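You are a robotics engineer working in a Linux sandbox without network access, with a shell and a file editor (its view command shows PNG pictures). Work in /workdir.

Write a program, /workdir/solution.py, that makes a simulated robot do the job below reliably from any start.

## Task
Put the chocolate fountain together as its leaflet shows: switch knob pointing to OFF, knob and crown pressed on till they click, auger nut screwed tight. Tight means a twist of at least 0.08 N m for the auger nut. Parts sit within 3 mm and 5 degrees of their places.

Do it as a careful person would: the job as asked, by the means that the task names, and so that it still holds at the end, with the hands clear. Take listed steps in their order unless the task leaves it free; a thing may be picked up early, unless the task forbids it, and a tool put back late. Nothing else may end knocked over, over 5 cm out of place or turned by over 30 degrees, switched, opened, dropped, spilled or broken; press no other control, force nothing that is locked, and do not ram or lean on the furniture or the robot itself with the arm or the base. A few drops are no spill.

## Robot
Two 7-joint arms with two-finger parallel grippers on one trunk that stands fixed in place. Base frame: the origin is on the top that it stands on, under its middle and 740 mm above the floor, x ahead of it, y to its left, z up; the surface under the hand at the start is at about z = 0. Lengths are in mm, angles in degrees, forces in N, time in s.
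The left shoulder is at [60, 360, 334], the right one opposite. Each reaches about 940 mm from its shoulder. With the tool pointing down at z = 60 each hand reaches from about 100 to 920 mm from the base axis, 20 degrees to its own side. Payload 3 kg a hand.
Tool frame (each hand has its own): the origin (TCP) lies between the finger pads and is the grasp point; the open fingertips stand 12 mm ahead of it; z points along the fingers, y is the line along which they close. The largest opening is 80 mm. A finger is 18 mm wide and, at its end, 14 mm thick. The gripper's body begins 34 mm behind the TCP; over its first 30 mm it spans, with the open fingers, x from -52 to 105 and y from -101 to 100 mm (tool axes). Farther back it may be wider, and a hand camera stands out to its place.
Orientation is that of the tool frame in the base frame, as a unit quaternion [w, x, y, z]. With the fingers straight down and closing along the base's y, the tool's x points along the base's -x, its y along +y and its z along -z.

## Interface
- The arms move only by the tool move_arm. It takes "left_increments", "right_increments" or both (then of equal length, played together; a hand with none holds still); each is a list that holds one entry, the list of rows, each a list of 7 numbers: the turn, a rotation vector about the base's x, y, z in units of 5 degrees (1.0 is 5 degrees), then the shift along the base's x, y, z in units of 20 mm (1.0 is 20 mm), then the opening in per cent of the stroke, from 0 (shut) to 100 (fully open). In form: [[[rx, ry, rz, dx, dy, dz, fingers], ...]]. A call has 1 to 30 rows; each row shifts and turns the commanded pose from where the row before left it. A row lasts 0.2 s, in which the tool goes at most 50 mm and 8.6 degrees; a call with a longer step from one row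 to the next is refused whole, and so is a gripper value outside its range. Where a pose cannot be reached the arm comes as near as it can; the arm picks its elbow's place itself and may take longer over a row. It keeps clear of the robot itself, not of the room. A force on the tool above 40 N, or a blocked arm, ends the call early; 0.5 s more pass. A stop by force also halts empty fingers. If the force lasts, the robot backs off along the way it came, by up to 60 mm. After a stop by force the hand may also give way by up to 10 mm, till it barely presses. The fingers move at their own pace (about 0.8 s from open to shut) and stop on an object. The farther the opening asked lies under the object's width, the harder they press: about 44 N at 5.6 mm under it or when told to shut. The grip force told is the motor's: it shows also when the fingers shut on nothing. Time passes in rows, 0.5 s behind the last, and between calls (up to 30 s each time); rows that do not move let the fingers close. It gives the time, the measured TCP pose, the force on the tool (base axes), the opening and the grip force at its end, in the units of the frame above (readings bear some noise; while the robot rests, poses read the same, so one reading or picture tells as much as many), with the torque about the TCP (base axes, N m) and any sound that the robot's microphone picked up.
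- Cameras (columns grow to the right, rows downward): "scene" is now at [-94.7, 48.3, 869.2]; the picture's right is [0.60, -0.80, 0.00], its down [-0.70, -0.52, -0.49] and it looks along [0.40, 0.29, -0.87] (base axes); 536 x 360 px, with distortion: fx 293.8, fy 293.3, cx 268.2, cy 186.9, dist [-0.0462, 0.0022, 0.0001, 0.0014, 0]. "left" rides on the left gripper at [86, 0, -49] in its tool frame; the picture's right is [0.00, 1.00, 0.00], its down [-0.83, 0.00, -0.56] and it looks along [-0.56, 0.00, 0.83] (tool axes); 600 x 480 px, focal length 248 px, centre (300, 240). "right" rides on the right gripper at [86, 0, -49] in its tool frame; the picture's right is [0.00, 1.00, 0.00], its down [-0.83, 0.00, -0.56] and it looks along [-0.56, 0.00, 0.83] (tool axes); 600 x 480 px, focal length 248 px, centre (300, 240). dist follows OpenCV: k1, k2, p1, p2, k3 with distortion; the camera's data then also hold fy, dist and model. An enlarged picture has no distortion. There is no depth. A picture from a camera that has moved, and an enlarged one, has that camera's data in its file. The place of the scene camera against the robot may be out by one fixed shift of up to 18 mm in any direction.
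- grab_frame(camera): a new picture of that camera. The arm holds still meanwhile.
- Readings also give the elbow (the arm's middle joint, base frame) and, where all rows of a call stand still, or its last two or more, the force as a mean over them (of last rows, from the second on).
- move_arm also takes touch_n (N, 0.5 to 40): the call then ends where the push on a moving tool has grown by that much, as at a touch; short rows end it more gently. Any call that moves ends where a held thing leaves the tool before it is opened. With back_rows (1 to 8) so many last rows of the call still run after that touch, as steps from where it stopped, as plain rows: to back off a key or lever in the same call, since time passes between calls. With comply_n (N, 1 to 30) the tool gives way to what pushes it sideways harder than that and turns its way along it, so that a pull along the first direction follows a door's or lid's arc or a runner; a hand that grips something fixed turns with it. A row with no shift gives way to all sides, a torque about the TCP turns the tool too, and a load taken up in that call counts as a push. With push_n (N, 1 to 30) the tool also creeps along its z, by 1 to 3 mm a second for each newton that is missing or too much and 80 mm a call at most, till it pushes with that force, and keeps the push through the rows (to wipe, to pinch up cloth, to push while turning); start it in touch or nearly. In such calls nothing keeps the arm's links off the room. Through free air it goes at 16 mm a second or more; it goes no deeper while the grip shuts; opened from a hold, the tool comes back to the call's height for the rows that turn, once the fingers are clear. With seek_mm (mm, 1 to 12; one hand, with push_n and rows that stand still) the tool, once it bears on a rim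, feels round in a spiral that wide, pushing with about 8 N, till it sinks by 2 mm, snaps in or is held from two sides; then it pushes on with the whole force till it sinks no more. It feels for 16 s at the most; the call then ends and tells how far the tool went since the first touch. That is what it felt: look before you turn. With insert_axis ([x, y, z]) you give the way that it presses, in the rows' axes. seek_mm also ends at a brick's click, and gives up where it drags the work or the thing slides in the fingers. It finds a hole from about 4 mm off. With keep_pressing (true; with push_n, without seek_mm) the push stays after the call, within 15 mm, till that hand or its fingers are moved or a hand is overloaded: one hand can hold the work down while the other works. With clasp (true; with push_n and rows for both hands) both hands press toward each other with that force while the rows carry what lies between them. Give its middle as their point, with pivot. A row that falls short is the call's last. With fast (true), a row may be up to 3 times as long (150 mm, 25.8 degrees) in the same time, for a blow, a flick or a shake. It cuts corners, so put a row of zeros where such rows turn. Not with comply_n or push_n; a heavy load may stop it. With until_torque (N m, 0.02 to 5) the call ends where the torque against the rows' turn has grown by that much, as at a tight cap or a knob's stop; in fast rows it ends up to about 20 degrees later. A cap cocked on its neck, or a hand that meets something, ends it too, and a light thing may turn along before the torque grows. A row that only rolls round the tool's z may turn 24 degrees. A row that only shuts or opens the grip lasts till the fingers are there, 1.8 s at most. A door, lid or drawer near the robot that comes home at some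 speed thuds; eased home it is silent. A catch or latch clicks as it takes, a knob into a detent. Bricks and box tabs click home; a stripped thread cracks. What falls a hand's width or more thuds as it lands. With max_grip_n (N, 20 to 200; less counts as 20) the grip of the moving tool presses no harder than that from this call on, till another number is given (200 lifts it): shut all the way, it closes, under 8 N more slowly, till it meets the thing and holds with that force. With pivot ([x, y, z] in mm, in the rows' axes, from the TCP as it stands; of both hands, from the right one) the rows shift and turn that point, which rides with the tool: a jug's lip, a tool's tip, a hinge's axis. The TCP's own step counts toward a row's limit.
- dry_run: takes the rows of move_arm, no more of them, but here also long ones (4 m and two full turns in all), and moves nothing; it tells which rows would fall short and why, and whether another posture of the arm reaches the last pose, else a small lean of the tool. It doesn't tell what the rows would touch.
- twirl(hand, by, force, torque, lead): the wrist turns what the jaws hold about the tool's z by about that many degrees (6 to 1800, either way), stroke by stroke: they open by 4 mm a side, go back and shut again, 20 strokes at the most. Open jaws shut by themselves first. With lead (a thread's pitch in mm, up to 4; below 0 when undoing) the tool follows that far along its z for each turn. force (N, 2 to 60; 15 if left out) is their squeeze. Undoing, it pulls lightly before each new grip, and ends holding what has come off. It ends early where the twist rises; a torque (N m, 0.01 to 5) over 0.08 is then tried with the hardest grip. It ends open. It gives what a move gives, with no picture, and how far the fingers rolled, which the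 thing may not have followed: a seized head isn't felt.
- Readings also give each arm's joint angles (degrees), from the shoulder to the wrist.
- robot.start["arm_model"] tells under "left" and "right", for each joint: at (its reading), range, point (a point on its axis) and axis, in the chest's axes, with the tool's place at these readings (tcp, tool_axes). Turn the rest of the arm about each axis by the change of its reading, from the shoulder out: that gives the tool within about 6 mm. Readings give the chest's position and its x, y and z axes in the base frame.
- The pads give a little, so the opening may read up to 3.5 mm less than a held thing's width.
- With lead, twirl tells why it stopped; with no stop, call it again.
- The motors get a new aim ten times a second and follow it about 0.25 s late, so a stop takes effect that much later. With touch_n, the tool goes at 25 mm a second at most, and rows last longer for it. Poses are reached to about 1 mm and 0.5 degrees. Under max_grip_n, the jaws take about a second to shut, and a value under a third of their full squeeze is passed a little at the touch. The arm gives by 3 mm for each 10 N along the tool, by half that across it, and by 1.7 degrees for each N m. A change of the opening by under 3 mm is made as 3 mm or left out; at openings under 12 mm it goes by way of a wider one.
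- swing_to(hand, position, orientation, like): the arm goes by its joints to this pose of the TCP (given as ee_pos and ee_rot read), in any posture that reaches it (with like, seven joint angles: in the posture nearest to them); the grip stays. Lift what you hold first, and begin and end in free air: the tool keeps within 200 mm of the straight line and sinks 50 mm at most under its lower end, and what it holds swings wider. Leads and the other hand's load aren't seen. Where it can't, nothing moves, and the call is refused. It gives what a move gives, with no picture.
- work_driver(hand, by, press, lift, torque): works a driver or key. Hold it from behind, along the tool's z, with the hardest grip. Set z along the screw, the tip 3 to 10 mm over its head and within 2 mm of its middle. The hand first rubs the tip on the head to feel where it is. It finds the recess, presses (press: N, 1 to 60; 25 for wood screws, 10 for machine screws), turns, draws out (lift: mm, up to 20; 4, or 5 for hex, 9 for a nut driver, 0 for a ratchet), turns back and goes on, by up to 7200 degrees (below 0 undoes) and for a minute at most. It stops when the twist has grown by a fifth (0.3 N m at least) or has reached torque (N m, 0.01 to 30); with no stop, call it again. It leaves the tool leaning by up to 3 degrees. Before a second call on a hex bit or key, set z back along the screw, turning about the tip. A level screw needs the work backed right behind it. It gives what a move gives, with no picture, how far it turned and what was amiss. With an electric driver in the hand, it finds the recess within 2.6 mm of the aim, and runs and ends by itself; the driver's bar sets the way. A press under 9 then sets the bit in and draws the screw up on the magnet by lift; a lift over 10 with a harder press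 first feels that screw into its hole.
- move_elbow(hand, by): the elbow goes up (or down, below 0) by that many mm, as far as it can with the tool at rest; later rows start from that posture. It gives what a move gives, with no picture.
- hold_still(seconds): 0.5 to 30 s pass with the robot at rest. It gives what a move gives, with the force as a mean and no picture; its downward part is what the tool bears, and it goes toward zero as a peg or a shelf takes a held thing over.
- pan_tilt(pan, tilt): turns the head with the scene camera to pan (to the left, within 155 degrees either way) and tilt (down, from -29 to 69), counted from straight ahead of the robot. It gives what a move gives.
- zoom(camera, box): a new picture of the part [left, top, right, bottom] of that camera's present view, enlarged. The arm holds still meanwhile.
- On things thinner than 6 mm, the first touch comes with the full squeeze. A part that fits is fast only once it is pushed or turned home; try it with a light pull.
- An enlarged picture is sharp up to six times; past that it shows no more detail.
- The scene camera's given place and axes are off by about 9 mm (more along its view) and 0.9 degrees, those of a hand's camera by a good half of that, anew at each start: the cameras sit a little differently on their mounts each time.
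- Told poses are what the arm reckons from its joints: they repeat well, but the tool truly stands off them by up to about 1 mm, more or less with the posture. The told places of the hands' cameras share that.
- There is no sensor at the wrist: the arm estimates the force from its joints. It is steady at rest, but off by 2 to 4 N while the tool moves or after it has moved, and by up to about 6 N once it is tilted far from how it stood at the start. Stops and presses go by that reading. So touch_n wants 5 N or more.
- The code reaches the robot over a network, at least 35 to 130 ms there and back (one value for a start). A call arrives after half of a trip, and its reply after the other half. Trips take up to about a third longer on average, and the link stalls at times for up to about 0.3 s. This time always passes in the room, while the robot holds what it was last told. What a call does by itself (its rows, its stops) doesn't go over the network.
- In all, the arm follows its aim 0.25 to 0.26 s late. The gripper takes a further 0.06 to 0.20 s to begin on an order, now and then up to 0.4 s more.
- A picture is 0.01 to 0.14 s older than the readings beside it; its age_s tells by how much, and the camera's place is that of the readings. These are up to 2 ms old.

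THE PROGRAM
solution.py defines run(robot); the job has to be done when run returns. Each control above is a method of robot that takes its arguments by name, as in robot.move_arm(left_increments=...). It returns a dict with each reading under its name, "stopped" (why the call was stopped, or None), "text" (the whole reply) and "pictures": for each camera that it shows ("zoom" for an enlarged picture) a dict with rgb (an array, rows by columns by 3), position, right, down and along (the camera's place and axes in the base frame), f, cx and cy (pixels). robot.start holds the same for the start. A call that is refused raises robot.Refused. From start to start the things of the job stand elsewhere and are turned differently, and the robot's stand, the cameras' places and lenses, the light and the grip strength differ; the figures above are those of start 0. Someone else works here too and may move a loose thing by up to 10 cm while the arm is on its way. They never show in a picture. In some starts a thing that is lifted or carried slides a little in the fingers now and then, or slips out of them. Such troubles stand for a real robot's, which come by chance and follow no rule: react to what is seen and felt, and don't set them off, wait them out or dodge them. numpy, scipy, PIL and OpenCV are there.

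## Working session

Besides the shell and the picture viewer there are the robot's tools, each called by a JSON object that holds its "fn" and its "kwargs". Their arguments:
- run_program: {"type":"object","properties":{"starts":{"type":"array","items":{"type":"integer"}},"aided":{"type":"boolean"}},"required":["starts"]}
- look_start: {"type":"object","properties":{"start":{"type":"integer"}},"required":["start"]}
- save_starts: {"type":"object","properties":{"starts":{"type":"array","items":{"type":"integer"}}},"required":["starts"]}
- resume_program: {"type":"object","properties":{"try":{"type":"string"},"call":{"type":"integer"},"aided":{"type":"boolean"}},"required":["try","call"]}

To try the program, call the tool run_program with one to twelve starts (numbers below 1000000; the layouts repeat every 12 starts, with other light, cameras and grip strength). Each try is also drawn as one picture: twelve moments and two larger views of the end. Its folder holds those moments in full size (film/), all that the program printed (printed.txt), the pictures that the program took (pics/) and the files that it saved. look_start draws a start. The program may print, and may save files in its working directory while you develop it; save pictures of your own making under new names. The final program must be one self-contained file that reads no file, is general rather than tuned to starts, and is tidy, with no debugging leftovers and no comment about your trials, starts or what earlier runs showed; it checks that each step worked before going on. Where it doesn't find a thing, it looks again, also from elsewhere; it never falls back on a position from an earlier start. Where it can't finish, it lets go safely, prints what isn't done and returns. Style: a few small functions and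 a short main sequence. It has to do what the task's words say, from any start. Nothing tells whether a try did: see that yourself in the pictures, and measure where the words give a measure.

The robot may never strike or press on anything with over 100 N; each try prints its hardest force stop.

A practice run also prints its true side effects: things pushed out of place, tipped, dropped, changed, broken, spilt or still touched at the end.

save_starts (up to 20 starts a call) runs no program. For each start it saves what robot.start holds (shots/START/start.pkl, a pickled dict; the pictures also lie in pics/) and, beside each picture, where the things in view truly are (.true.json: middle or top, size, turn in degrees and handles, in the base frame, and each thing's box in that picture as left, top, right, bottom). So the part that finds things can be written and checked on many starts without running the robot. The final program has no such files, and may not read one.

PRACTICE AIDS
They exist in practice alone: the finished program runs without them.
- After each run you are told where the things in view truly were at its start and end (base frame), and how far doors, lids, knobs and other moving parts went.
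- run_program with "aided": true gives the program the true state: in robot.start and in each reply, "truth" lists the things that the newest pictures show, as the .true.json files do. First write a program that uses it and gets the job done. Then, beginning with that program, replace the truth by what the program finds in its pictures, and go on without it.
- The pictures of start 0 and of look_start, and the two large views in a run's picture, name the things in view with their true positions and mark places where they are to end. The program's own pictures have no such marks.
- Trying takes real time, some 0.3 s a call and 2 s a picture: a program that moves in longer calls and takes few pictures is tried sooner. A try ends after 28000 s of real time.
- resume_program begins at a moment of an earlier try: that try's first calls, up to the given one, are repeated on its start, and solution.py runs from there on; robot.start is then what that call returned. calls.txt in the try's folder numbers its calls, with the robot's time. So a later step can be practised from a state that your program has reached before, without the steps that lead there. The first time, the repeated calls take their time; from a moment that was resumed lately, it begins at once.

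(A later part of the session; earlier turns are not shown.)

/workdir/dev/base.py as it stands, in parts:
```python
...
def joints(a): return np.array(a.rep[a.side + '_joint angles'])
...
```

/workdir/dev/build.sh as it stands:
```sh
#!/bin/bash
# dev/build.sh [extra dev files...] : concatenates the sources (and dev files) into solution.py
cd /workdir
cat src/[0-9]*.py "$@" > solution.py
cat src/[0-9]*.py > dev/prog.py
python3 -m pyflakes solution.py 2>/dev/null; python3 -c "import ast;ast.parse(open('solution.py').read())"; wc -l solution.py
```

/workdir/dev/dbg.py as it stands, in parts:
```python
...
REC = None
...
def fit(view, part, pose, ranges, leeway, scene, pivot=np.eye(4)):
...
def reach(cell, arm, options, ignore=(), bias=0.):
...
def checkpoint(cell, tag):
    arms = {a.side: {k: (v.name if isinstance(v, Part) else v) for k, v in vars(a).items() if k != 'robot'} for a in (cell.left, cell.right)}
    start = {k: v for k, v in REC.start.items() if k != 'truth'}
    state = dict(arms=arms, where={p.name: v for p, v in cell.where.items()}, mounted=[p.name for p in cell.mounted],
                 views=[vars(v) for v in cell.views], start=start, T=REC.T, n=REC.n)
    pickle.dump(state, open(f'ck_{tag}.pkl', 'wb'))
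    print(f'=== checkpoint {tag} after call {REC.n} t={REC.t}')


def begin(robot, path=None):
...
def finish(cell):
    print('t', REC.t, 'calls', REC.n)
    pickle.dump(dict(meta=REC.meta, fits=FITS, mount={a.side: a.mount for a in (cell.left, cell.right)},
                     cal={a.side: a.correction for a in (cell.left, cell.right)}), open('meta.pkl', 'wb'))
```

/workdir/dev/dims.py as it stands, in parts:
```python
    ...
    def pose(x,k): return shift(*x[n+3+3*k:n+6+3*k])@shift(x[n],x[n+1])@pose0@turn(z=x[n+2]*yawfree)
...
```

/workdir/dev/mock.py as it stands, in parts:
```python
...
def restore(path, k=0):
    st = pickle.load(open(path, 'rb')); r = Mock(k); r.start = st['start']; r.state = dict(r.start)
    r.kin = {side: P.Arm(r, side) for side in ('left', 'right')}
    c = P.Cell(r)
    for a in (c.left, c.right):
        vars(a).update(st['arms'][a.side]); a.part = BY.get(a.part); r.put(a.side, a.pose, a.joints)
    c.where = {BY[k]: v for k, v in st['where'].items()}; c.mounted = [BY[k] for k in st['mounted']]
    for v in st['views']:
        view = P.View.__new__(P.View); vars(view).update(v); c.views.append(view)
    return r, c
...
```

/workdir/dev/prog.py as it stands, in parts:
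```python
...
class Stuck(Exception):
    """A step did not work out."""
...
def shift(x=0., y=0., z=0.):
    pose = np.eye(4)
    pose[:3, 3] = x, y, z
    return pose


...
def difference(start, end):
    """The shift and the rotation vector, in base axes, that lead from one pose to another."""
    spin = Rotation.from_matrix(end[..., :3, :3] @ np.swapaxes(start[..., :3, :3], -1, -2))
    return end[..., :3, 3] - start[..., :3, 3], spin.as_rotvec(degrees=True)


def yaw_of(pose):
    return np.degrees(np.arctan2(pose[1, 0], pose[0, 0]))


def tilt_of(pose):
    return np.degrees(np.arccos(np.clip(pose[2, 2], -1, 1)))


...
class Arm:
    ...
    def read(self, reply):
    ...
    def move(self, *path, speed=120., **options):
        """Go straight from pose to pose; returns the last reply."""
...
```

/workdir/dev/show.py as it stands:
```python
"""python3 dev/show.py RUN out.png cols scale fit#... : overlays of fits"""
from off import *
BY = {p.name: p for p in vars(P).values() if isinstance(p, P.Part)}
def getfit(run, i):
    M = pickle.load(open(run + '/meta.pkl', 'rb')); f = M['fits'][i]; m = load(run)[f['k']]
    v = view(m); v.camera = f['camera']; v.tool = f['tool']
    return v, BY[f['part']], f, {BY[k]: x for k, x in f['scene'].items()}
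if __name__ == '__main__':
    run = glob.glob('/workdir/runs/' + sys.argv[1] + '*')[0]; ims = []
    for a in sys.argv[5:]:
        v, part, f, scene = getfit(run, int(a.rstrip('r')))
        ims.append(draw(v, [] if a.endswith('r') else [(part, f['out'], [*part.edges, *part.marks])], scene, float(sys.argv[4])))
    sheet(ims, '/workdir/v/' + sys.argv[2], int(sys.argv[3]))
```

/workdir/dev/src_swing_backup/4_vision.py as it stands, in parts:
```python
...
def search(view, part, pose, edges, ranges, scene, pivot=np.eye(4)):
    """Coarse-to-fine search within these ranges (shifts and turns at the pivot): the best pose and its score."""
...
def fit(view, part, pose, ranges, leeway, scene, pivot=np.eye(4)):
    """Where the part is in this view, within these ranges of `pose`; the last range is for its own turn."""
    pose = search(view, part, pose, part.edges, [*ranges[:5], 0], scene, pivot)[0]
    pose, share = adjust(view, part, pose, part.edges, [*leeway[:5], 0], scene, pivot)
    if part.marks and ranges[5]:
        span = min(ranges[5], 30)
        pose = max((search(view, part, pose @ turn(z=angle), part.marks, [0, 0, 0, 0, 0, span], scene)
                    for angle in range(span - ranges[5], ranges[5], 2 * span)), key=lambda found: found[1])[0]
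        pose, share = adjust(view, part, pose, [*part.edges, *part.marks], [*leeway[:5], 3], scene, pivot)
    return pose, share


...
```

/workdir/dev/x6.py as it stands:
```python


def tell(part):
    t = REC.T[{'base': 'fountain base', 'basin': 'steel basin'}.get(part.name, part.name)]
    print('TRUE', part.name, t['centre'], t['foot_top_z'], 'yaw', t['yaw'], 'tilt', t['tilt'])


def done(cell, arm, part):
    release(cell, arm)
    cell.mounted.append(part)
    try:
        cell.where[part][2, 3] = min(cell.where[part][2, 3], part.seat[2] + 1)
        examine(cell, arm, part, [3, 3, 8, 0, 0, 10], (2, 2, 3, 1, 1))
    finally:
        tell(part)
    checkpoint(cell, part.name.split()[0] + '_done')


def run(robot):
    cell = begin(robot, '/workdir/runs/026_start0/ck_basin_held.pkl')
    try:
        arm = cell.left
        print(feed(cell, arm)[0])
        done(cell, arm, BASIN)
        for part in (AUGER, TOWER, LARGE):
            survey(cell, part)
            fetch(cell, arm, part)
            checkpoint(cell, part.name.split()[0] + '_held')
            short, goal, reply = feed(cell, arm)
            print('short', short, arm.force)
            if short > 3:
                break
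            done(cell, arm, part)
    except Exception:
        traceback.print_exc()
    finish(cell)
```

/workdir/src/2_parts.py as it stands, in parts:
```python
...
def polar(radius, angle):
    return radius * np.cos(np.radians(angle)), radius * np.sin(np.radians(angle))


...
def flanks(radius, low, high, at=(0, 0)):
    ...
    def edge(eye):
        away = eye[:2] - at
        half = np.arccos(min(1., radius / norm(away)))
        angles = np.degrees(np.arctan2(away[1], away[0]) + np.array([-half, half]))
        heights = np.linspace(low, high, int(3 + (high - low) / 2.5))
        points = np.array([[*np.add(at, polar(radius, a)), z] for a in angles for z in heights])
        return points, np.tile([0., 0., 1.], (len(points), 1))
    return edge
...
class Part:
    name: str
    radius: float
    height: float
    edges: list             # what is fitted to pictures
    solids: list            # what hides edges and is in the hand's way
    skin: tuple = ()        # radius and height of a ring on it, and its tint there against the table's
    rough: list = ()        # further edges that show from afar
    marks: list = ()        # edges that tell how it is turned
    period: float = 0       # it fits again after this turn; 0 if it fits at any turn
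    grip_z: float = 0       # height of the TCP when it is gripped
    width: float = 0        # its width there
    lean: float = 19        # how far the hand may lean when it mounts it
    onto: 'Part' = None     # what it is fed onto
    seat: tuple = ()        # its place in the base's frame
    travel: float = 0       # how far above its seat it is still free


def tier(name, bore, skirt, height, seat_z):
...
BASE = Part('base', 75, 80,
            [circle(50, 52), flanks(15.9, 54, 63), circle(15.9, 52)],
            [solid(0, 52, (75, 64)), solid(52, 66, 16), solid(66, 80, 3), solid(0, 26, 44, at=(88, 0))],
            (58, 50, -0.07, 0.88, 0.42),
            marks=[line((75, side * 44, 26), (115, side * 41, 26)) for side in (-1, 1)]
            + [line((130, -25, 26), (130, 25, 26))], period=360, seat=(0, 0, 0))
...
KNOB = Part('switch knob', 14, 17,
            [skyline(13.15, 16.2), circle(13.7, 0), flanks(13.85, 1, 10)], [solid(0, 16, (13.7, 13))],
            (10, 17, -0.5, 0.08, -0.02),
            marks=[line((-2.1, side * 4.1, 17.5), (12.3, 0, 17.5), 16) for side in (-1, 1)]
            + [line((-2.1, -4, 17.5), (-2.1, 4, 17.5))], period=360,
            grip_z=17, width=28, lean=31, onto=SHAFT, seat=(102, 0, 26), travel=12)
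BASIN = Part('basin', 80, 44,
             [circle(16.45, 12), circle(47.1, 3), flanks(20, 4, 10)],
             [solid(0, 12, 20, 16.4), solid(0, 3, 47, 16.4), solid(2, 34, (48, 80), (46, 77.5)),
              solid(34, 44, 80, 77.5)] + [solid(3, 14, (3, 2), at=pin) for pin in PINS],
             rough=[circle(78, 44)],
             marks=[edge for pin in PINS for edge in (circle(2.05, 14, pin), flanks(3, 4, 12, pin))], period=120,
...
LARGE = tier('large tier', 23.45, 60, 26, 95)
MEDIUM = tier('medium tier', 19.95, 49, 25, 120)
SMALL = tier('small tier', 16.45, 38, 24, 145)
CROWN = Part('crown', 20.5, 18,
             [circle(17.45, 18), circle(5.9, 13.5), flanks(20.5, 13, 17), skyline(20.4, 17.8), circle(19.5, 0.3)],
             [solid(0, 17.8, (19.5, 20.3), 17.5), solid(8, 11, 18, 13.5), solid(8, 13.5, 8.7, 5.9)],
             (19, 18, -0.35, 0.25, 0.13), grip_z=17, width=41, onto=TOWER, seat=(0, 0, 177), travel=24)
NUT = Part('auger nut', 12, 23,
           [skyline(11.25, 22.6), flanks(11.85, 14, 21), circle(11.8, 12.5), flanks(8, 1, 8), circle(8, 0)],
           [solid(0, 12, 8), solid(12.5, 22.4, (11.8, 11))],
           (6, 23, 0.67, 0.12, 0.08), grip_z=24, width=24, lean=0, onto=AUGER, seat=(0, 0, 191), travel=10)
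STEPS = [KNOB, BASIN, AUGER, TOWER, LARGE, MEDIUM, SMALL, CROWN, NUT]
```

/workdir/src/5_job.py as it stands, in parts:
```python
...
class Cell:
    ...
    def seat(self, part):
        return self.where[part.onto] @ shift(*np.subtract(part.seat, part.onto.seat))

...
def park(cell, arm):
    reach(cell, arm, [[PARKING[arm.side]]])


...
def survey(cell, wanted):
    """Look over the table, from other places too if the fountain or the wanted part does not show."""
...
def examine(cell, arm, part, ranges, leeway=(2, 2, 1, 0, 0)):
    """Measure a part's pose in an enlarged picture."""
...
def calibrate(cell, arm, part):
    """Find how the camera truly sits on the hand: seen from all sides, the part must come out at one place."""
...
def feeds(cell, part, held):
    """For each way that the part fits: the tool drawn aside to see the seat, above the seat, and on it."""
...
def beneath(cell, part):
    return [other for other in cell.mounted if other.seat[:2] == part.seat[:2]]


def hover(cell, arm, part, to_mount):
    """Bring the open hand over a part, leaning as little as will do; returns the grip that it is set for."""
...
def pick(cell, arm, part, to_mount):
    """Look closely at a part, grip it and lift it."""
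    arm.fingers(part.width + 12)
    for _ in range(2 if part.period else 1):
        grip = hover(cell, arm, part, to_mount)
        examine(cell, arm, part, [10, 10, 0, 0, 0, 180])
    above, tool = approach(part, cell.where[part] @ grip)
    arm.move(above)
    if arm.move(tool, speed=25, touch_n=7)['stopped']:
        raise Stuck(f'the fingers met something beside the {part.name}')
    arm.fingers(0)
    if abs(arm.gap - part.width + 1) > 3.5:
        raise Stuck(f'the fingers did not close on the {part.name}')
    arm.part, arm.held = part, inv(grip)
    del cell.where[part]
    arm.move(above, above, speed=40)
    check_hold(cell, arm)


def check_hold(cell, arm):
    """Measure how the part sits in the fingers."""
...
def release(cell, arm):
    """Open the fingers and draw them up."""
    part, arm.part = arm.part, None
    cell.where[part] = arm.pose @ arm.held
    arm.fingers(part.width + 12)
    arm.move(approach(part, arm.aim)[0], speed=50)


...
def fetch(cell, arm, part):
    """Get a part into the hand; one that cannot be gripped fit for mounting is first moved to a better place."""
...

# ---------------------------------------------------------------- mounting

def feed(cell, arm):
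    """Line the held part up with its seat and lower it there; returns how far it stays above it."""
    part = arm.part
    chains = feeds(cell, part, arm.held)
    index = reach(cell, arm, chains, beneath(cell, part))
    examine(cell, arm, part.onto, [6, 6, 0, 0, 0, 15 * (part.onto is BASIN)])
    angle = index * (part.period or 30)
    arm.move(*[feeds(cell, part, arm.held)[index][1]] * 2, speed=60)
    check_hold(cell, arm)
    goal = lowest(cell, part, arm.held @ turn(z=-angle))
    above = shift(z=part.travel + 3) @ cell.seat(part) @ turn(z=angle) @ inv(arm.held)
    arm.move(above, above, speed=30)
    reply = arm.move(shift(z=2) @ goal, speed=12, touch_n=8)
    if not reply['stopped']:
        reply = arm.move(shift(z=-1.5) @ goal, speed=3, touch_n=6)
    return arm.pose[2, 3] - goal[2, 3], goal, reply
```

View /workdir/v/a.png

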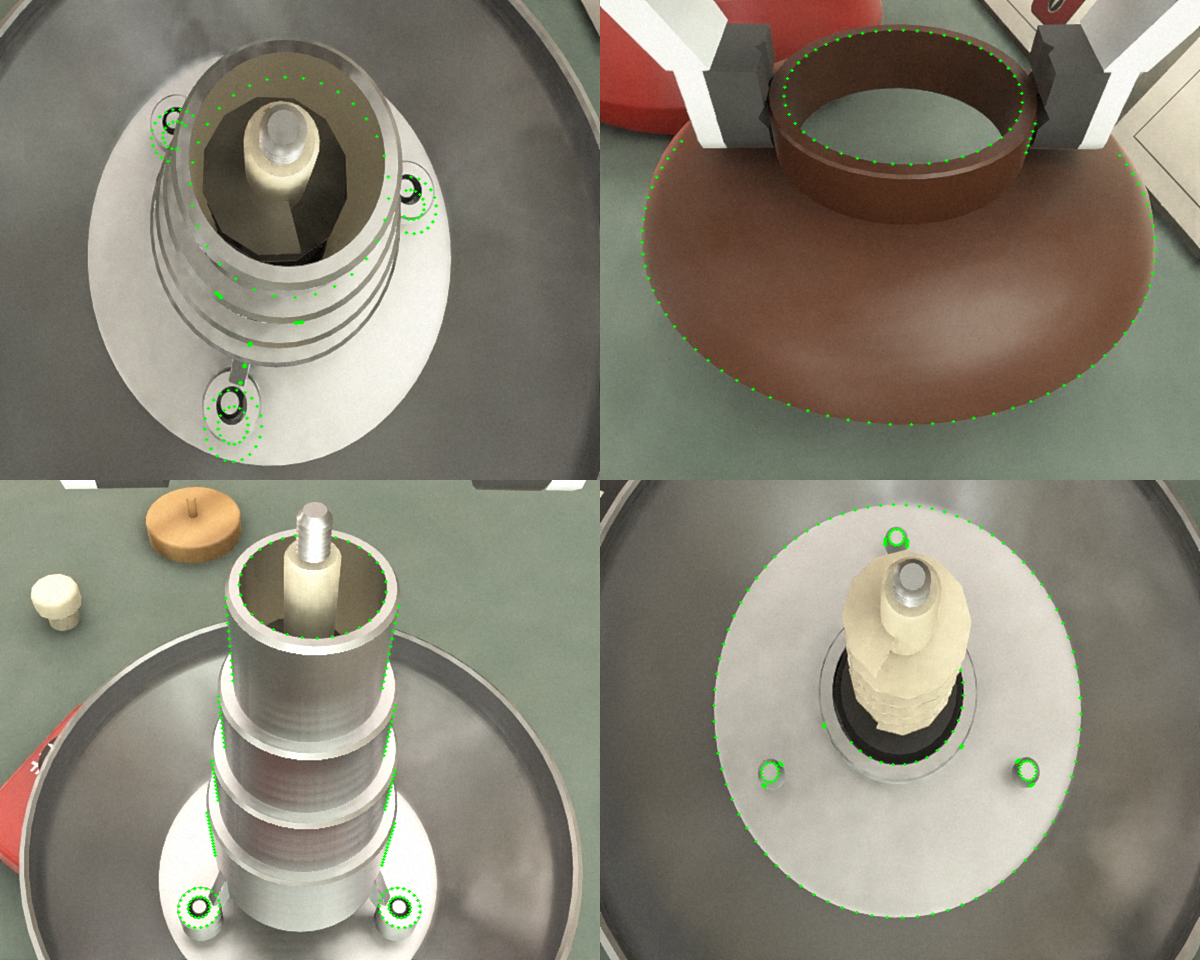

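```bash
cd /workdir
python3 - <<'E'
p='/workdir/src/2_parts.py'; s=open(p).read()
s=s.replace("""        heights = np.linspace(low, high, int(3 + (high - low) / 2.5))
        points = np.array([[*np.add(at, polar(radius, a)), z] for a in angles for z in heights])
""","""        heights = np.linspace(low, high, int(3 + (high - low) / 2.5) if half > 0.9 else 0)
        points = np.array([[*np.add(at, polar(radius, a)), z] for a in angles for z in heights]).reshape(-1, 3)
""")
open(p,'w').write(s)
p='/workdir/src/4_vision.py'; s=open(p).read()
s=s.replace("pose = search(view, part, pose, part.edges, [*ranges[:5], 0], scene, pivot)[0]","pose = search(view, part, pose, [*part.edges, *part.rough], [*ranges[:5], 0], scene, pivot)[0]")
open(p,'w').write(s)
p='/workdir/src/5_job.py'; s=open(p).read()
s=s.replace("""    for _ in range(2 if part.period else 1):
        grip = hover(cell, arm, part, to_mount)
        examine(cell, arm, part, [10, 10, 0, 0, 0, 180])
""","""    for turned in (180, 15) if part.period else (0,):
        grip = hover(cell, arm, part, to_mount)
        examine(cell, arm, part, [10, 10, 0, 0, 0, turned])
""")
open(p,'w').write(s)
p='/workdir/dev/x6.py'; s=open(p).read()
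a=s.index('def run(')
s=s[:a]+'''def run(robot):
    cell = begin(robot, '/workdir/runs/028_start0/ck_large_held.pkl')
    try:
        arm = cell.left
        for part in (LARGE, MEDIUM, SMALL, CROWN):
            if not arm.part:
                survey(cell, part)
                fetch(cell, arm, part)
                checkpoint(cell, part.name.split()[0] + '_held')
            short, goal, reply = feed(cell, arm)
            print('short', short, arm.force)
            checkpoint(cell, part.name.split()[0] + '_fed')
            if short > 3 or part is CROWN:
                break
            done(cell, arm, part)
    except Exception:
        traceback.print_exc()
    finish(cell)
'''
open(p,'w').write(s)
E
dev/build.sh dev/dbg.py dev/x6.py; cat > dev/refit.py <<'E'
"""python3 refit.py RUN fit#... : repeats recorded fits with the present code"""
from show import *
run = glob.glob('/workdir/runs/' + sys.argv[1] + '*')[0]
for a in sys.argv[2:]:
    v, part, f, scene = getfit(run, int(a))
    out, share = P.fit(v, part, f['pose'], f['ranges'], f['leeway'], scene, f['pivot'])
    print(a, part.name, out[:3, 3].round(2), round(P.yaw_of(out), 1), round(P.tilt_of(out), 1), round(share, 2), 'was', f['out'][:3, 3].round(2), round(f['share'], 2))
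E
cd dev; python3 refit.py 028 40 30 29 28 27 26 1 2
```

```text
1029 solution.py
40 tower [363.43 464.7   55.48] 57.8 0.0 1.0 was [362.75 461.37  55.08] 0.47
30 tower [363.28 464.73  54.19] 57.8 0.1 0.94 was [363.27 464.73  54.18] 0.94
29 tower [363.42 464.72 211.8 ] 57.9 0.1 0.85 was [363.42 464.72 211.81] 0.84
28 basin [362.19 465.32  50.94] 178.1 0.1 0.94 was [362.19 465.32  50.94] 0.94
27 tower [232.49 800.37  47.56] 118.9 0.2 0.95 was [232.49 800.37  47.56] 0.95
26 tower [232.65 800.9   -0.67] 119.0 0.0 0.86 was [232.66 800.9   -0.67] 0.86
1 basin [362.21 465.09  92.25] 178.2 0.3 0.94 was [362.21 465.09  92.25] 0.94
2 basin [362.79 465.13  51.52] 178.0 0.1 0.98 was [362.79 465.13  51.52] 0.98
```

{"fn": "resume_program", "kwargs": {"try": "028_start0", "call": 199, "aided": true}}

```text
start 0: the program ran to its end; ended at 314 s after 3 calls; force stops 2, the hardest at 40 N; side effects: none; picture: runs/029_start0/film.png
truly, at the start (base frame, mm): fountain base middle [334.0, 467.0, 40.0], turned -92.0 degrees; steel basin middle [385.0, 690.0, 22.0], turned -65.0 degrees; auger middle [199.0, 650.0, 79.0], turned -86.0 degrees; tower middle [236.0, 808.0, 65.0], turned -31.0 degrees; large tier middle [400.0, 310.0, 13.0], turned -90.0 degrees; medium tier middle [217.0, 311.0, 13.0], turned -100.0 degrees; small tier middle [310.0, 195.0, 12.0], turned -90.0 degrees; switch knob middle [110.0, 253.0, 9.0], turned -20.0 degrees; crown middle [402.0, 175.0, 9.0], turned -70.0 degrees; auger nut middle [175.0, 554.0, 12.0], turned -99.0 degrees; pump leaflet middle [589.0, 140.0, 133.0], turned -90.0 degrees; thumb nut middle [309.0, -76.0, 123.0], turned -90.0 degrees; thumb nut middle [265.0, 1.0, 123.0], turned -90.0 degrees; clamp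 ring middle [265.0, -39.0, 116.0], turned -90.0 degrees; pump housing middle [265.0, -67.0, 97.0], turned -90.0 degrees; thumb nut middle [221.0, -76.0, 123.0], turned -90.0 degrees
truly, at the end (base frame, mm): fountain base middle [334.0, 461.0, 40.0], turned -93.0 degrees; steel basin middle [362.0, 459.0, 74.0], turned -93.0 degrees; auger middle [362.0, 460.0, 133.0], turned -93.0 degrees; tower middle [427.0, 676.0, 20.0], turned -123.0 degrees; large tier middle [400.0, 310.0, 13.0], turned -90.0 degrees; medium tier middle [217.0, 311.0, 13.0], turned -100.0 degrees; small tier middle [310.0, 195.0, 12.0], turned -90.0 degrees; crown middle [402.0, 175.0, 9.0], turned -70.0 degrees; thumb nut middle [309.0, -76.0, 123.0], turned -90.0 degrees; fountain leaflet middle [589.0, 570.0, 133.0], turned -90.0 degrees; thumb nut middle [221.0, -76.0, 123.0], turned -90.0 degrees; clamp ring middle [265.0, -39.0, 116.0], turned -90.0 degrees; drying stand middle [199.0, 650.0, 12.0], turned -106.0 degrees; pump housing middle [265.0, -67.0, 97.0], turned -90.0 degrees; lock cap middle [265.0, -50.0, 94.0], turned -90.0 degrees; coin trap middle [265.0, -50.0, 86.0], turned -90.0 degrees
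[201] t=313.9 reach [396. 768. 314.] lean 1 q [-28.  -2. -22. 124.  -2.  59.  35.] plan-q [  5. -25.  16.  33.  -1.  -8.  12.] err 241.3/11.8 (3.0s)
[202] t=313.9 fit#0 tower at [364.08 464.45  54.18] yaw 57.8 tilt 0.0 moved [0. 0. 0.] [0. 0. 0.] share 0.00 (0.1s)
Traceback (most recent call last):
  File "solution.py", line 1021, in run
    short, goal, reply = feed(cell, arm)
                         ~~~~^^^^^^^^^^^
  File "solution.py", line 848, in feed
    examine(cell, arm, part.onto, [6, 6, 0, 0, 0, 15 * (part.onto is BASIN)])
    ~~~~~~~^^^^^^^^^^^^^^^^^^^^^^^^^^^^^^^^^^^^^^^^^^^^^^^^^^^^^^^^^^^^^^^^^^
  File "solution.py", line 684, in examine
    raise Stuck(f'the {part.name} is not where it was expected')
<run_path>.Stuck: the tower is not where it was expected
t 313.9 calls 202
```

```bash
cd /workdir; cut -c1-200 runs/029_start0/printed.txt | head -24
```

```text
[201] t=313.9 reach [396. 768. 314.] lean 1 q [-28.  -2. -22. 124.  -2.  59.  35.] plan-q [  5. -25.  16.  33.  -1.  -8.  12.] err 241.3/11.8 (3.0s)
[202] t=313.9 fit#0 tower at [364.08 464.45  54.18] yaw 57.8 tilt 0.0 moved [0. 0. 0.] [0. 0. 0.] share 0.00 (0.1s)
Traceback (most recent call last):
  File "solution.py", line 1021, in run
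    short, goal, reply = feed(cell, arm)
                         ~~~~^^^^^^^^^^^
  File "solution.py", line 848, in feed
    examine(cell, arm, part.onto, [6, 6, 0, 0, 0, 15 * (part.onto is BASIN)])
    ~~~~~~~^^^^^^^^^^^^^^^^^^^^^^^^^^^^^^^^^^^^^^^^^^^^^^^^^^^^^^^^^^^^^^^^^^
  File "solution.py", line 684, in examine
    raise Stuck(f'the {part.name} is not where it was expected')
<run_path>.Stuck: the tower is not where it was expected
t 313.9 calls 202
```

```bash
cd /workdir; paste <(grep -n "" runs/028_start0/calls.txt | cut -d: -f2 | sed -n '100,202p') <(sed -n '100,202p' runs/029_start0/calls.txt) | awk '{d=$6-$2; if (d-p>0.25 || p-d>0.25) print $0, d; p=d}'; head -3 runs/029_start0/calls.txt; ls runs/029_start0 runs/029_start0/film
```

```text
170 261.6 s move_arm	170 260.3 s move_arm -1.3
178 281.1 s move_arm	178 280.1 s move_arm -1
179 282.4 s move_arm	179 281.7 s move_arm -0.7
193 305.9 s move_arm	193 304.1 s move_arm -1.8
196 309.0 s move_arm	196 306.7 s move_arm -2.3
200 313.5 s dry_run	200 310.6 s dry_run -2.9
201 317.4 s move_arm	201 313.9 s move_arm -3.5
1 0.1 s dry_run
2 2.7 s move_arm
3 3.1 s dry_run
runs/029_start0:
calls.txt
film
film.png
meta.pkl
pics
printed.txt
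solution.py

runs/029_start0/film:
00_167s.png
01_177s.png
02_188s.png
03_200s.png
04_212s.png
05_224s.png
06_242s.png
07_256s.png
08_271s.png
09_289s.png
10_305s.png
11_314s.png
```

View /workdir/runs/029_start0/film.png

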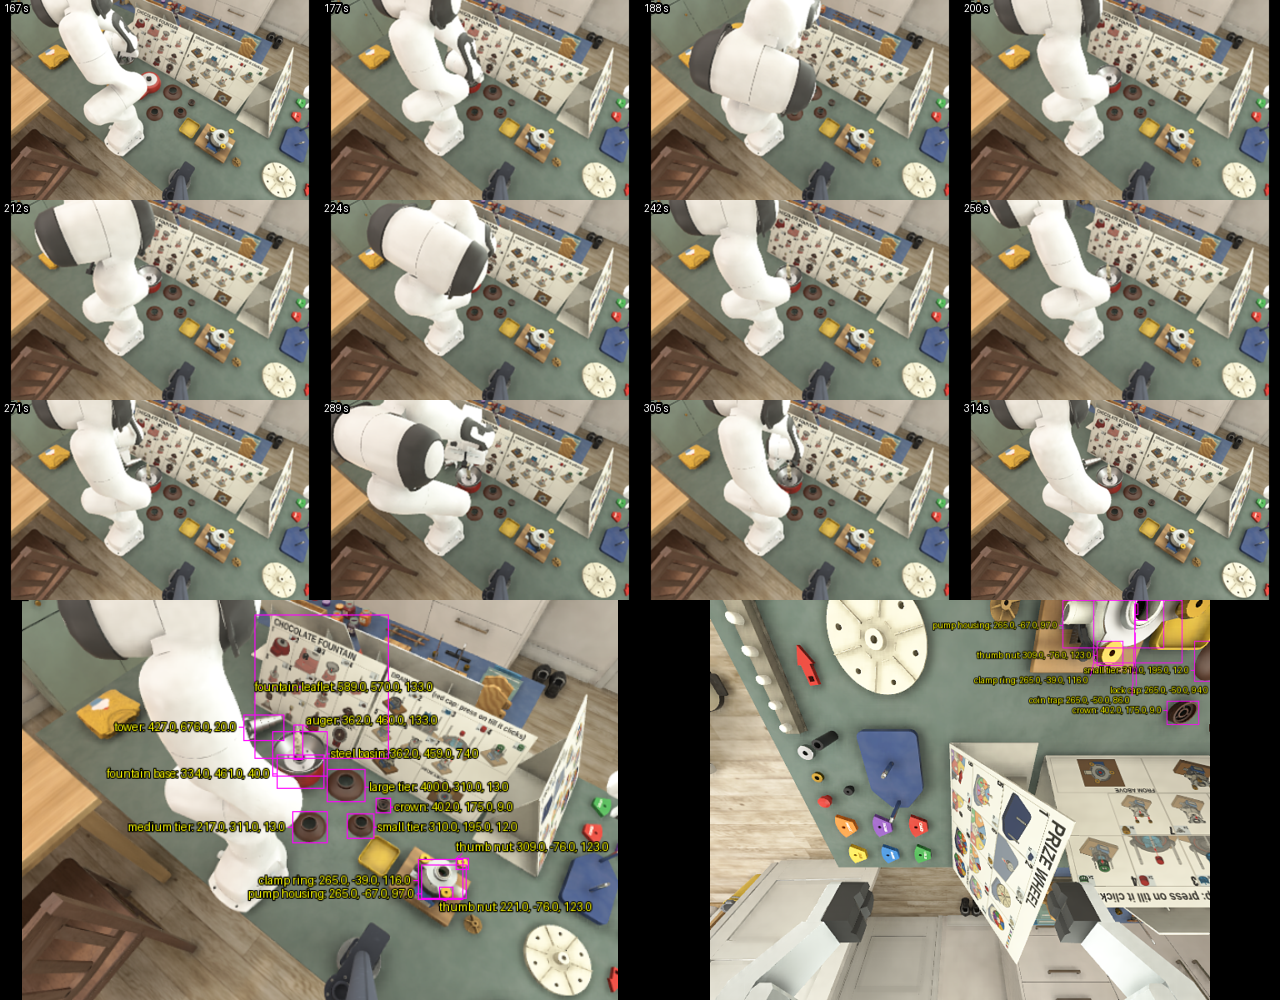

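```bash
cd /workdir
python3 - <<'E'
p='/workdir/src/5_job.py'; s=open(p).read()
a=s.index('# ---------------------------------------------------------------- mounting')
s=s[:a]+'''# ---------------------------------------------------------------- mounting

def feed(cell, arm):
    """Line the held part up with its seat and lower it there, till it is free no more."""
    part = arm.part
    index = reach(cell, arm, feeds(cell, part, arm.held), beneath(cell, part))
    examine(cell, arm, part.onto, [6, 6, 0, 0, 0, 15 * (part.onto is BASIN)])
    arm.move(*[feeds(cell, part, arm.held)[index][1]] * 2, speed=60)
    check_hold(cell, arm)
    _, above, goal = feeds(cell, part, arm.held)[index]
    arm.move(*[shift(z=-9) @ above] * 2, speed=30)
    arm.move(shift(z=part.snug - 2) @ goal, speed=14, touch_n=8)
    print('   fed', part.name, (arm.pose - goal)[:3, 3] + [0, 0, 3], arm.force)
    if arm.pose[2, 3] > goal[2, 3] + part.snug:
        arm.move(above, speed=30)
        raise Stuck(f'the {part.name} does not go on')


def press(arm):
    """Push the held part down till it clicks."""
    start, rest, heard = arm.aim, arm.force[2], None
    while not heard and arm.force[2] - rest < 33 and arm.aim[2, 3] > start[2, 3] - 20:
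        heard = arm.move(shift(z=-1.2) @ arm.aim, speed=6).get('heard')
        print('   press', arm.pose[:3, 3], arm.force, heard)
    arm.move(shift(z=max(0, arm.force[2] - rest) / 3.3) @ arm.aim, speed=10)
    if not heard:
        raise Stuck(f'the {arm.part.name} did not click')


def screw(arm):
    """Turn the held nut down till it is tight."""
    arm.move(shift(z=-5) @ arm.aim, speed=4, touch_n=5)
    for _ in range(4):
        reply = arm.read(arm.robot.twirl(hand=arm.side, by=1800, force=20, torque=0.13, lead=1))
        arm.aim = arm.pose
        print(reply['text'])
        if reply['stopped']:
            return


def install(cell, arm, part):
    survey(cell, part)
    fetch(cell, arm, part)
    feed(cell, arm)
    if part in (KNOB, CROWN):
        press(arm)
    if part is NUT:
        screw(arm)
    release(cell, arm)
    cell.where[part][2, 3] = cell.seat(part)[2, 3]
    examine(cell, arm, part, [3, 3, 6, 0, 0, 10], (2, 2, 3, 1, 1))
    cell.mounted.append(part)
'''
open(p,'w').write(s)
p='/workdir/src/2_parts.py'; s=open(p).read()
s=s.replace("    travel: float = 0       # how far above its seat it is still free\n","    travel: float = 0       # how far above its seat it is still free\n    snug: float = 0         # how much of that way it has to be pressed or screwed\n")
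s=s.replace("seat=(102, 0, 26), travel=12","seat=(102, 0, 26), travel=12, snug=2").replace("seat=(0, 0, 177), travel=24","seat=(0, 0, 177), travel=24, snug=4").replace("seat=(0, 0, 191), travel=10","seat=(0, 0, 191), travel=10, snug=8")
open(p,'w').write(s)
p='/workdir/dev/dbg.py'; s=open(p).read()
s+='''

def tell(part):
    t = REC.T.get({'base': 'fountain base', 'basin': 'steel basin'}.get(part.name, part.name))
    if t: print('TRUE', part.name, t['centre'], t['foot_top_z'], 'yaw', t['yaw'], 'tilt', t['tilt'])


_feed = feed
CKS = True


def feed(cell, arm):
    if CKS: checkpoint(cell, arm.part.name.replace(' ', '_') + '_held')
    _feed(cell, arm)
    if CKS and arm.part in (CROWN, NUT): checkpoint(cell, arm.part.name.replace(' ', '_') + '_fed')
'''
s=s.replace("views=[vars(v) for v in cell.views]","views=[{k: (x.astype(np.float16) if getattr(x, 'ndim', 0) == 3 else x) for k, x in vars(v).items()} for v in cell.views]")
s=s.replace("vars(view).update(v)","vars(view).update({k: (x.astype(np.float32) if getattr(x, 'ndim', 0) == 3 else x) for k, x in v.items()})")
open(p,'w').write(s)
p='/workdir/dev/mock.py'; s=open(p).read()
s=s.replace("vars(view).update(v)","vars(view).update({k: (x.astype(np.float32) if getattr(x, 'ndim', 0) == 3 else x) for k, x in v.items()})")
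open(p,'w').write(s)
E
cat > dev/x7.py <<'E'


def run(robot):
    cell = begin(robot)
    try:
        arm = cell.left
        park(cell, cell.right)
        for k in range(2):
            try:
                survey(cell, BASE)
                calibrate(cell, arm, BASE)
                break
            except Stuck as e:
                print('STUCK', e)
        print('cal', difference(np.eye(4), arm.correction))
        for part in STEPS:
            for k in range(2):
                try:
                    install(cell, arm, part)
                    break
                except Stuck as e:
                    print('STUCK', e)
                    if arm.part or k:
                        raise
            tell(part)
            checkpoint(cell, part.name.replace(' ', '_') + '_done')
    except Exception:
        traceback.print_exc()
    finish(cell)
E
dev/build.sh dev/dbg.py dev/x7.py; df -h /workdir | tail -1
```

```text
1072 solution.py
/dev/vda        252G  2.3G   79G   3% /
```

{"fn": "run_program", "kwargs": {"starts": [2], "aided": true}}

```text
start 2: the program ran to its end; ended at 118 s after 75 calls; force stops 0; side effects: cf knob is still touched; picture: runs/030_start2/film.png
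truly, at the start (base frame, mm): fountain base middle [357.0, 466.0, 40.0], turned -89.0 degrees; steel basin middle [385.0, 690.0, 22.0], turned -65.0 degrees; auger middle [219.0, 636.0, 79.0], turned -93.0 degrees; tower middle [367.0, 831.0, 65.0], turned -39.0 degrees; large tier middle [400.0, 310.0, 13.0], turned -90.0 degrees; medium tier middle [208.0, 315.0, 13.0], turned -103.0 degrees; small tier middle [310.0, 195.0, 12.0], turned -90.0 degrees; switch knob middle [208.0, 216.0, 9.0], turned -46.0 degrees; crown middle [449.0, 161.0, 9.0], turned -75.0 degrees; thumb nut middle [309.0, -76.0, 123.0], turned -90.0 degrees; pump leaflet middle [589.0, 140.0, 133.0], turned -90.0 degrees; thumb nut middle [265.0, 1.0, 123.0], turned -90.0 degrees; clamp ring middle [265.0, -39.0, 116.0], turned -90.0 degrees; pump housing middle [265.0, -67.0, 97.0], turned -90.0 degrees; fountain leaflet middle [589.0, 570.0, 133.0], turned -90.0 degrees; thumb nut middle [221.0, -76.0, 123.0], turned -90.0 degrees
truly, at the end (base frame, mm): fountain base middle [356.0, 466.0, 40.0], turned -89.0 degrees; steel basin middle [385.0, 690.0, 22.0], turned -65.0 degrees; auger middle [219.0, 636.0, 79.0], turned -93.0 degrees; tower middle [367.0, 831.0, 65.0], turned -39.0 degrees; large tier middle [400.0, 310.0, 13.0], turned -90.0 degrees; medium tier middle [208.0, 315.0, 13.0], turned -103.0 degrees; small tier middle [310.0, 195.0, 12.0], turned -90.0 degrees; switch knob middle [280.0, 464.0, 60.0], turned -89.0 degrees; crown middle [449.0, 161.0, 9.0], turned -75.0 degrees; auger nut middle [172.0, 499.0, 12.0], turned -71.0 degrees; drying stand middle [219.0, 636.0, 12.0], turned -113.0 degrees; fountain leaflet middle [589.0, 570.0, 133.0], turned -90.0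 degrees; thumb nut middle [309.0, -76.0, 123.0], turned -90.0 degrees; scrap tray middle [255.0, 100.0, 11.0], turned -90.0 degrees; thumb nut middle [221.0, -76.0, 123.0], turned -90.0 degrees; clamp ring middle [265.0, -39.0, 116.0], turned -90.0 degrees
ob at [208.66 216.47  -0.42] yaw -136.6 tilt 0.0 moved [ 0.17  0.13 -0.05] [0.   0.   0.07] share 0.96 (0.2s)
[47] t=75.1 fit#26 switch knob HELD at [208.04 215.88  35.72] yaw -135.8 tilt 1.0 moved [0.01 0.42 0.54] [-0.84 -0.89  0.61] share 0.99 (0.1s)
[49] t=82.0 reach [214. 750.  57.] lean 32 q [-39.  28. -36. 133.  45.  60.  10.] plan-q [-35.  -5.  34.   1. -16.  -8.  11.] err 2.8/0.4 (6.0s)
[50] t=82.0 fit#27 switch knob HELD at [215.94 747.77  38.78] yaw 30.1 tilt 0.5 moved [-0.04 -0.04 -0.01] [-0.17  0.14 -0.21] share 1.00 (0.1s)
[52] t=85.4 move_arm stopped=stopped in row 5 (left hand): TOUCH z=[214.9, 750.7, 18.1] F=[-1.0, -1.2, 1.6] {}
[58] t=98.5 reach [215. 748.  56.] lean 19 q [ -78.   19.    7.  160.   -4.  -18. -187.] plan-q [-6.  1.  8. -0. 10.  0. -9.] err 1.6/0.2 (5.8s)
[59] t=98.5 fit#28 switch knob at [216.8  748.17  -1.33] yaw 29.9 tilt 0.0 moved [ 0.8  -1.83 -1.33] [ 0.    0.   -0.09] share 0.92 (0.2s)
[61] t=100.1 reach [216. 747.  55.] lean 19 q [ -77.   19.    7.  160.   -4.  -18. -187.] plan-q [-6.  1.  8. -0.  9.  0. -9.] err 1.0/0.2 (0.9s)
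[62] t=100.1 fit#29 switch knob at [216.68 748.08  -1.2 ] yaw 29.9 tilt 0.0 moved [-0.12 -0.08  0.13] [0. 0. 0.] share 0.95 (0.2s)
[67] t=106.0 fit#30 switch knob HELD at [217.46 748.13  35.83] yaw 29.4 tilt 0.2 moved [ 0.24 -0.23 -0.64] [-0.14  0.07 -0.78] share 0.99 (0.1s)
=== checkpoint switch_knob_held after call 67 t=106.0
[69] t=112.2 reach [304. 477.  94.] lean 19 q [-60.  -6.  36. 166.   9.  38.  -2.] plan-q [ 34.   1. -36.   0.  -7.  -1.   5.] err 1.2/0.3 (5.3s)
[70] t=112.2 fit#31 switch shaft at [282.39 465.69  25.81] yaw -179.6 tilt 0.0 moved [ 0.22  0.62 -0.19] [0. 0. 0.] share 1.00 (0.0s)
[72] t=113.7 fit#32 switch knob HELD at [281.99 464.1   50.1 ] yaw -179.9 tilt 1.5 moved [ 0.16  0.05 -0.07] [ 0.46 -1.58 -0.27] share 0.87 (0.1s)
[74] t=116.6 move_arm stopped=stopped in row 5 (left hand): TOUCH z=[283.9, 465.7, 53.4] F=[-0.5, 3.4, 0.1] {}
   fed switch knob [ 0.51 -0.1   8.27] [-0.5  3.4  0.1]
STUCK the switch knob does not go on
Traceback (most recent call last):
  File "solution.py", line 1062, in run
    install(cell, arm, part)
    ~~~~~~~^^^^^^^^^^^^^^^^^
  File "solution.py", line 885, in install
    feed(cell, arm)
    ~~~~^^^^^^^^^^^
  File "solution.py", line 1042, in feed
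    _feed(cell, arm)
    ~~~~~^^^^^^^^^^^
  File "solution.py", line 857, in feed
    raise Stuck(f'the {part.name} does not go on')
<run_path>.Stuck: the switch knob does not go on
t 117.7 calls 75
```

```bash
cd /workdir; grep -v "^left\|^right\|^chest\|^head" runs/030_start2/printed.txt | grep -v "reach\|checkpoint" | cut -c1-190 | head -120
```

```text
[14] t=22.8 fit#10 base at [383.7  473.22   6.31] yaw -179.2 tilt 0.0 moved [-1.21  8.51  6.31] [0. 0. 0.] share 1.00 (0.3s)
[18] t=32.6 fit#11 base at [385.52 459.75   6.34] yaw -179.2 tilt 0.0 moved [  1.83 -13.47   0.03] [0. 0. 0.] share 1.00 (0.3s)
[21] t=34.9 fit#12 base at [385.08 460.41   6.99] yaw -179.2 tilt 0.0 moved [-0.45  0.67  0.65] [0. 0. 0.] share 1.00 (0.3s)
[25] t=44.6 fit#13 base at [383.71 472.78   6.63] yaw -179.2 tilt 0.0 moved [-1.37 12.36 -0.36] [0. 0. 0.] share 1.00 (0.3s)
cal (array([1.4 , 2.62, 9.3 ]), array([ 0.26, -0.15, -0.05]))
[39] t=67.4 fit#24 switch knob at [208.48 216.34  -0.37] yaw -136.6 tilt 0.0 moved [ 1.59  0.15 -0.37] [0.   0.   8.69] share 0.96 (0.2s)
[42] t=69.2 fit#25 switch knob at [208.66 216.47  -0.42] yaw -136.6 tilt 0.0 moved [ 0.17  0.13 -0.05] [0.   0.   0.07] share 0.96 (0.2s)
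[47] t=75.1 fit#26 switch knob HELD at [208.04 215.88  35.72] yaw -135.8 tilt 1.0 moved [0.01 0.42 0.54] [-0.84 -0.89  0.61] share 0.99 (0.1s)
[50] t=82.0 fit#27 switch knob HELD at [215.94 747.77  38.78] yaw 30.1 tilt 0.5 moved [-0.04 -0.04 -0.01] [-0.17  0.14 -0.21] share 1.00 (0.1s)
[52] t=85.4 move_arm stopped=stopped in row 5 (left hand): TOUCH z=[214.9, 750.7, 18.1] F=[-1.0, -1.2, 1.6] {}
[59] t=98.5 fit#28 switch knob at [216.8  748.17  -1.33] yaw 29.9 tilt 0.0 moved [ 0.8  -1.83 -1.33] [ 0.    0.   -0.09] share 0.92 (0.2s)
[62] t=100.1 fit#29 switch knob at [216.68 748.08  -1.2 ] yaw 29.9 tilt 0.0 moved [-0.12 -0.08  0.13] [0. 0. 0.] share 0.95 (0.2s)
[67] t=106.0 fit#30 switch knob HELD at [217.46 748.13  35.83] yaw 29.4 tilt 0.2 moved [ 0.24 -0.23 -0.64] [-0.14  0.07 -0.78] share 0.99 (0.1s)
[70] t=112.2 fit#31 switch shaft at [282.39 465.69  25.81] yaw -179.6 tilt 0.0 moved [ 0.22  0.62 -0.19] [0. 0. 0.] share 1.00 (0.0s)
[72] t=113.7 fit#32 switch knob HELD at [281.99 464.1   50.1 ] yaw -179.9 tilt 1.5 moved [ 0.16  0.05 -0.07] [ 0.46 -1.58 -0.27] share 0.87 (0.1s)
[74] t=116.6 move_arm stopped=stopped in row 5 (left hand): TOUCH z=[283.9, 465.7, 53.4] F=[-0.5, 3.4, 0.1] {}
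   fed switch knob [ 0.51 -0.1   8.27] [-0.5  3.4  0.1]
STUCK the switch knob does not go on
Traceback (most recent call last):
  File "solution.py", line 1062, in run
    install(cell, arm, part)
    ~~~~~~~^^^^^^^^^^^^^^^^^
  File "solution.py", line 885, in install
    feed(cell, arm)
    ~~~~^^^^^^^^^^^
  File "solution.py", line 1042, in feed
    _feed(cell, arm)
    ~~~~~^^^^^^^^^^^
  File "solution.py", line 857, in feed
    raise Stuck(f'the {part.name} does not go on')
<run_path>.Stuck: the switch knob does not go on
t 117.7 calls 75
```

```bash
cd /workdir; cat > dev/x8.py <<'E'


def run(robot):
    cell = begin(robot, '/workdir/runs/030_start2/ck_switch_knob_held.pkl')
    def err(tag, goal):
        d, r = difference(goal, arm.pose); print(tag, 't', REC.t, d, r, 'F', arm.force, 'q', arm.joints[[0, 2, 4]])
    try:
        arm = cell.left; part = KNOB
        index = reach(cell, arm, feeds(cell, part, arm.held), beneath(cell, part))
        err('aside', arm.aim)
        for k in range(3):
            arm.move(arm.aim); err(' still', arm.aim)
        examine(cell, arm, part.onto, [6, 6, 0, 0, 0, 0])
        above = feeds(cell, part, arm.held)[index][1]
        arm.move(above, above, speed=60); err('above', above)
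        for k in range(3):
            arm.move(arm.aim); err(' still', above)
        low = shift(z=-9) @ above
        arm.move(low, low, speed=30); err('low', low)
        for k in range(2):
            arm.move(arm.aim); err(' still', low)
        for k in range(4):
            arm.move(low @ inv(arm.pose) @ arm.aim); err(' corrected', low)
        check_hold(cell, arm)
        high = shift(z=30) @ arm.aim; back = arm.aim
        arm.move(high, speed=30); err('high', shift(z=30) @ low)
        for k in range(6):
            arm.move(shift(z=-5) @ arm.aim, speed=14); err(' down', shift(z=25 - 5 * k) @ low)
    except Exception:
        traceback.print_exc()
    finish(cell)
E
dev/build.sh dev/dbg.py dev/x8.py; cd dev; python3 show.py 030 a.png 2 1 30 31 32 27
```

```text
1074 solution.py
```

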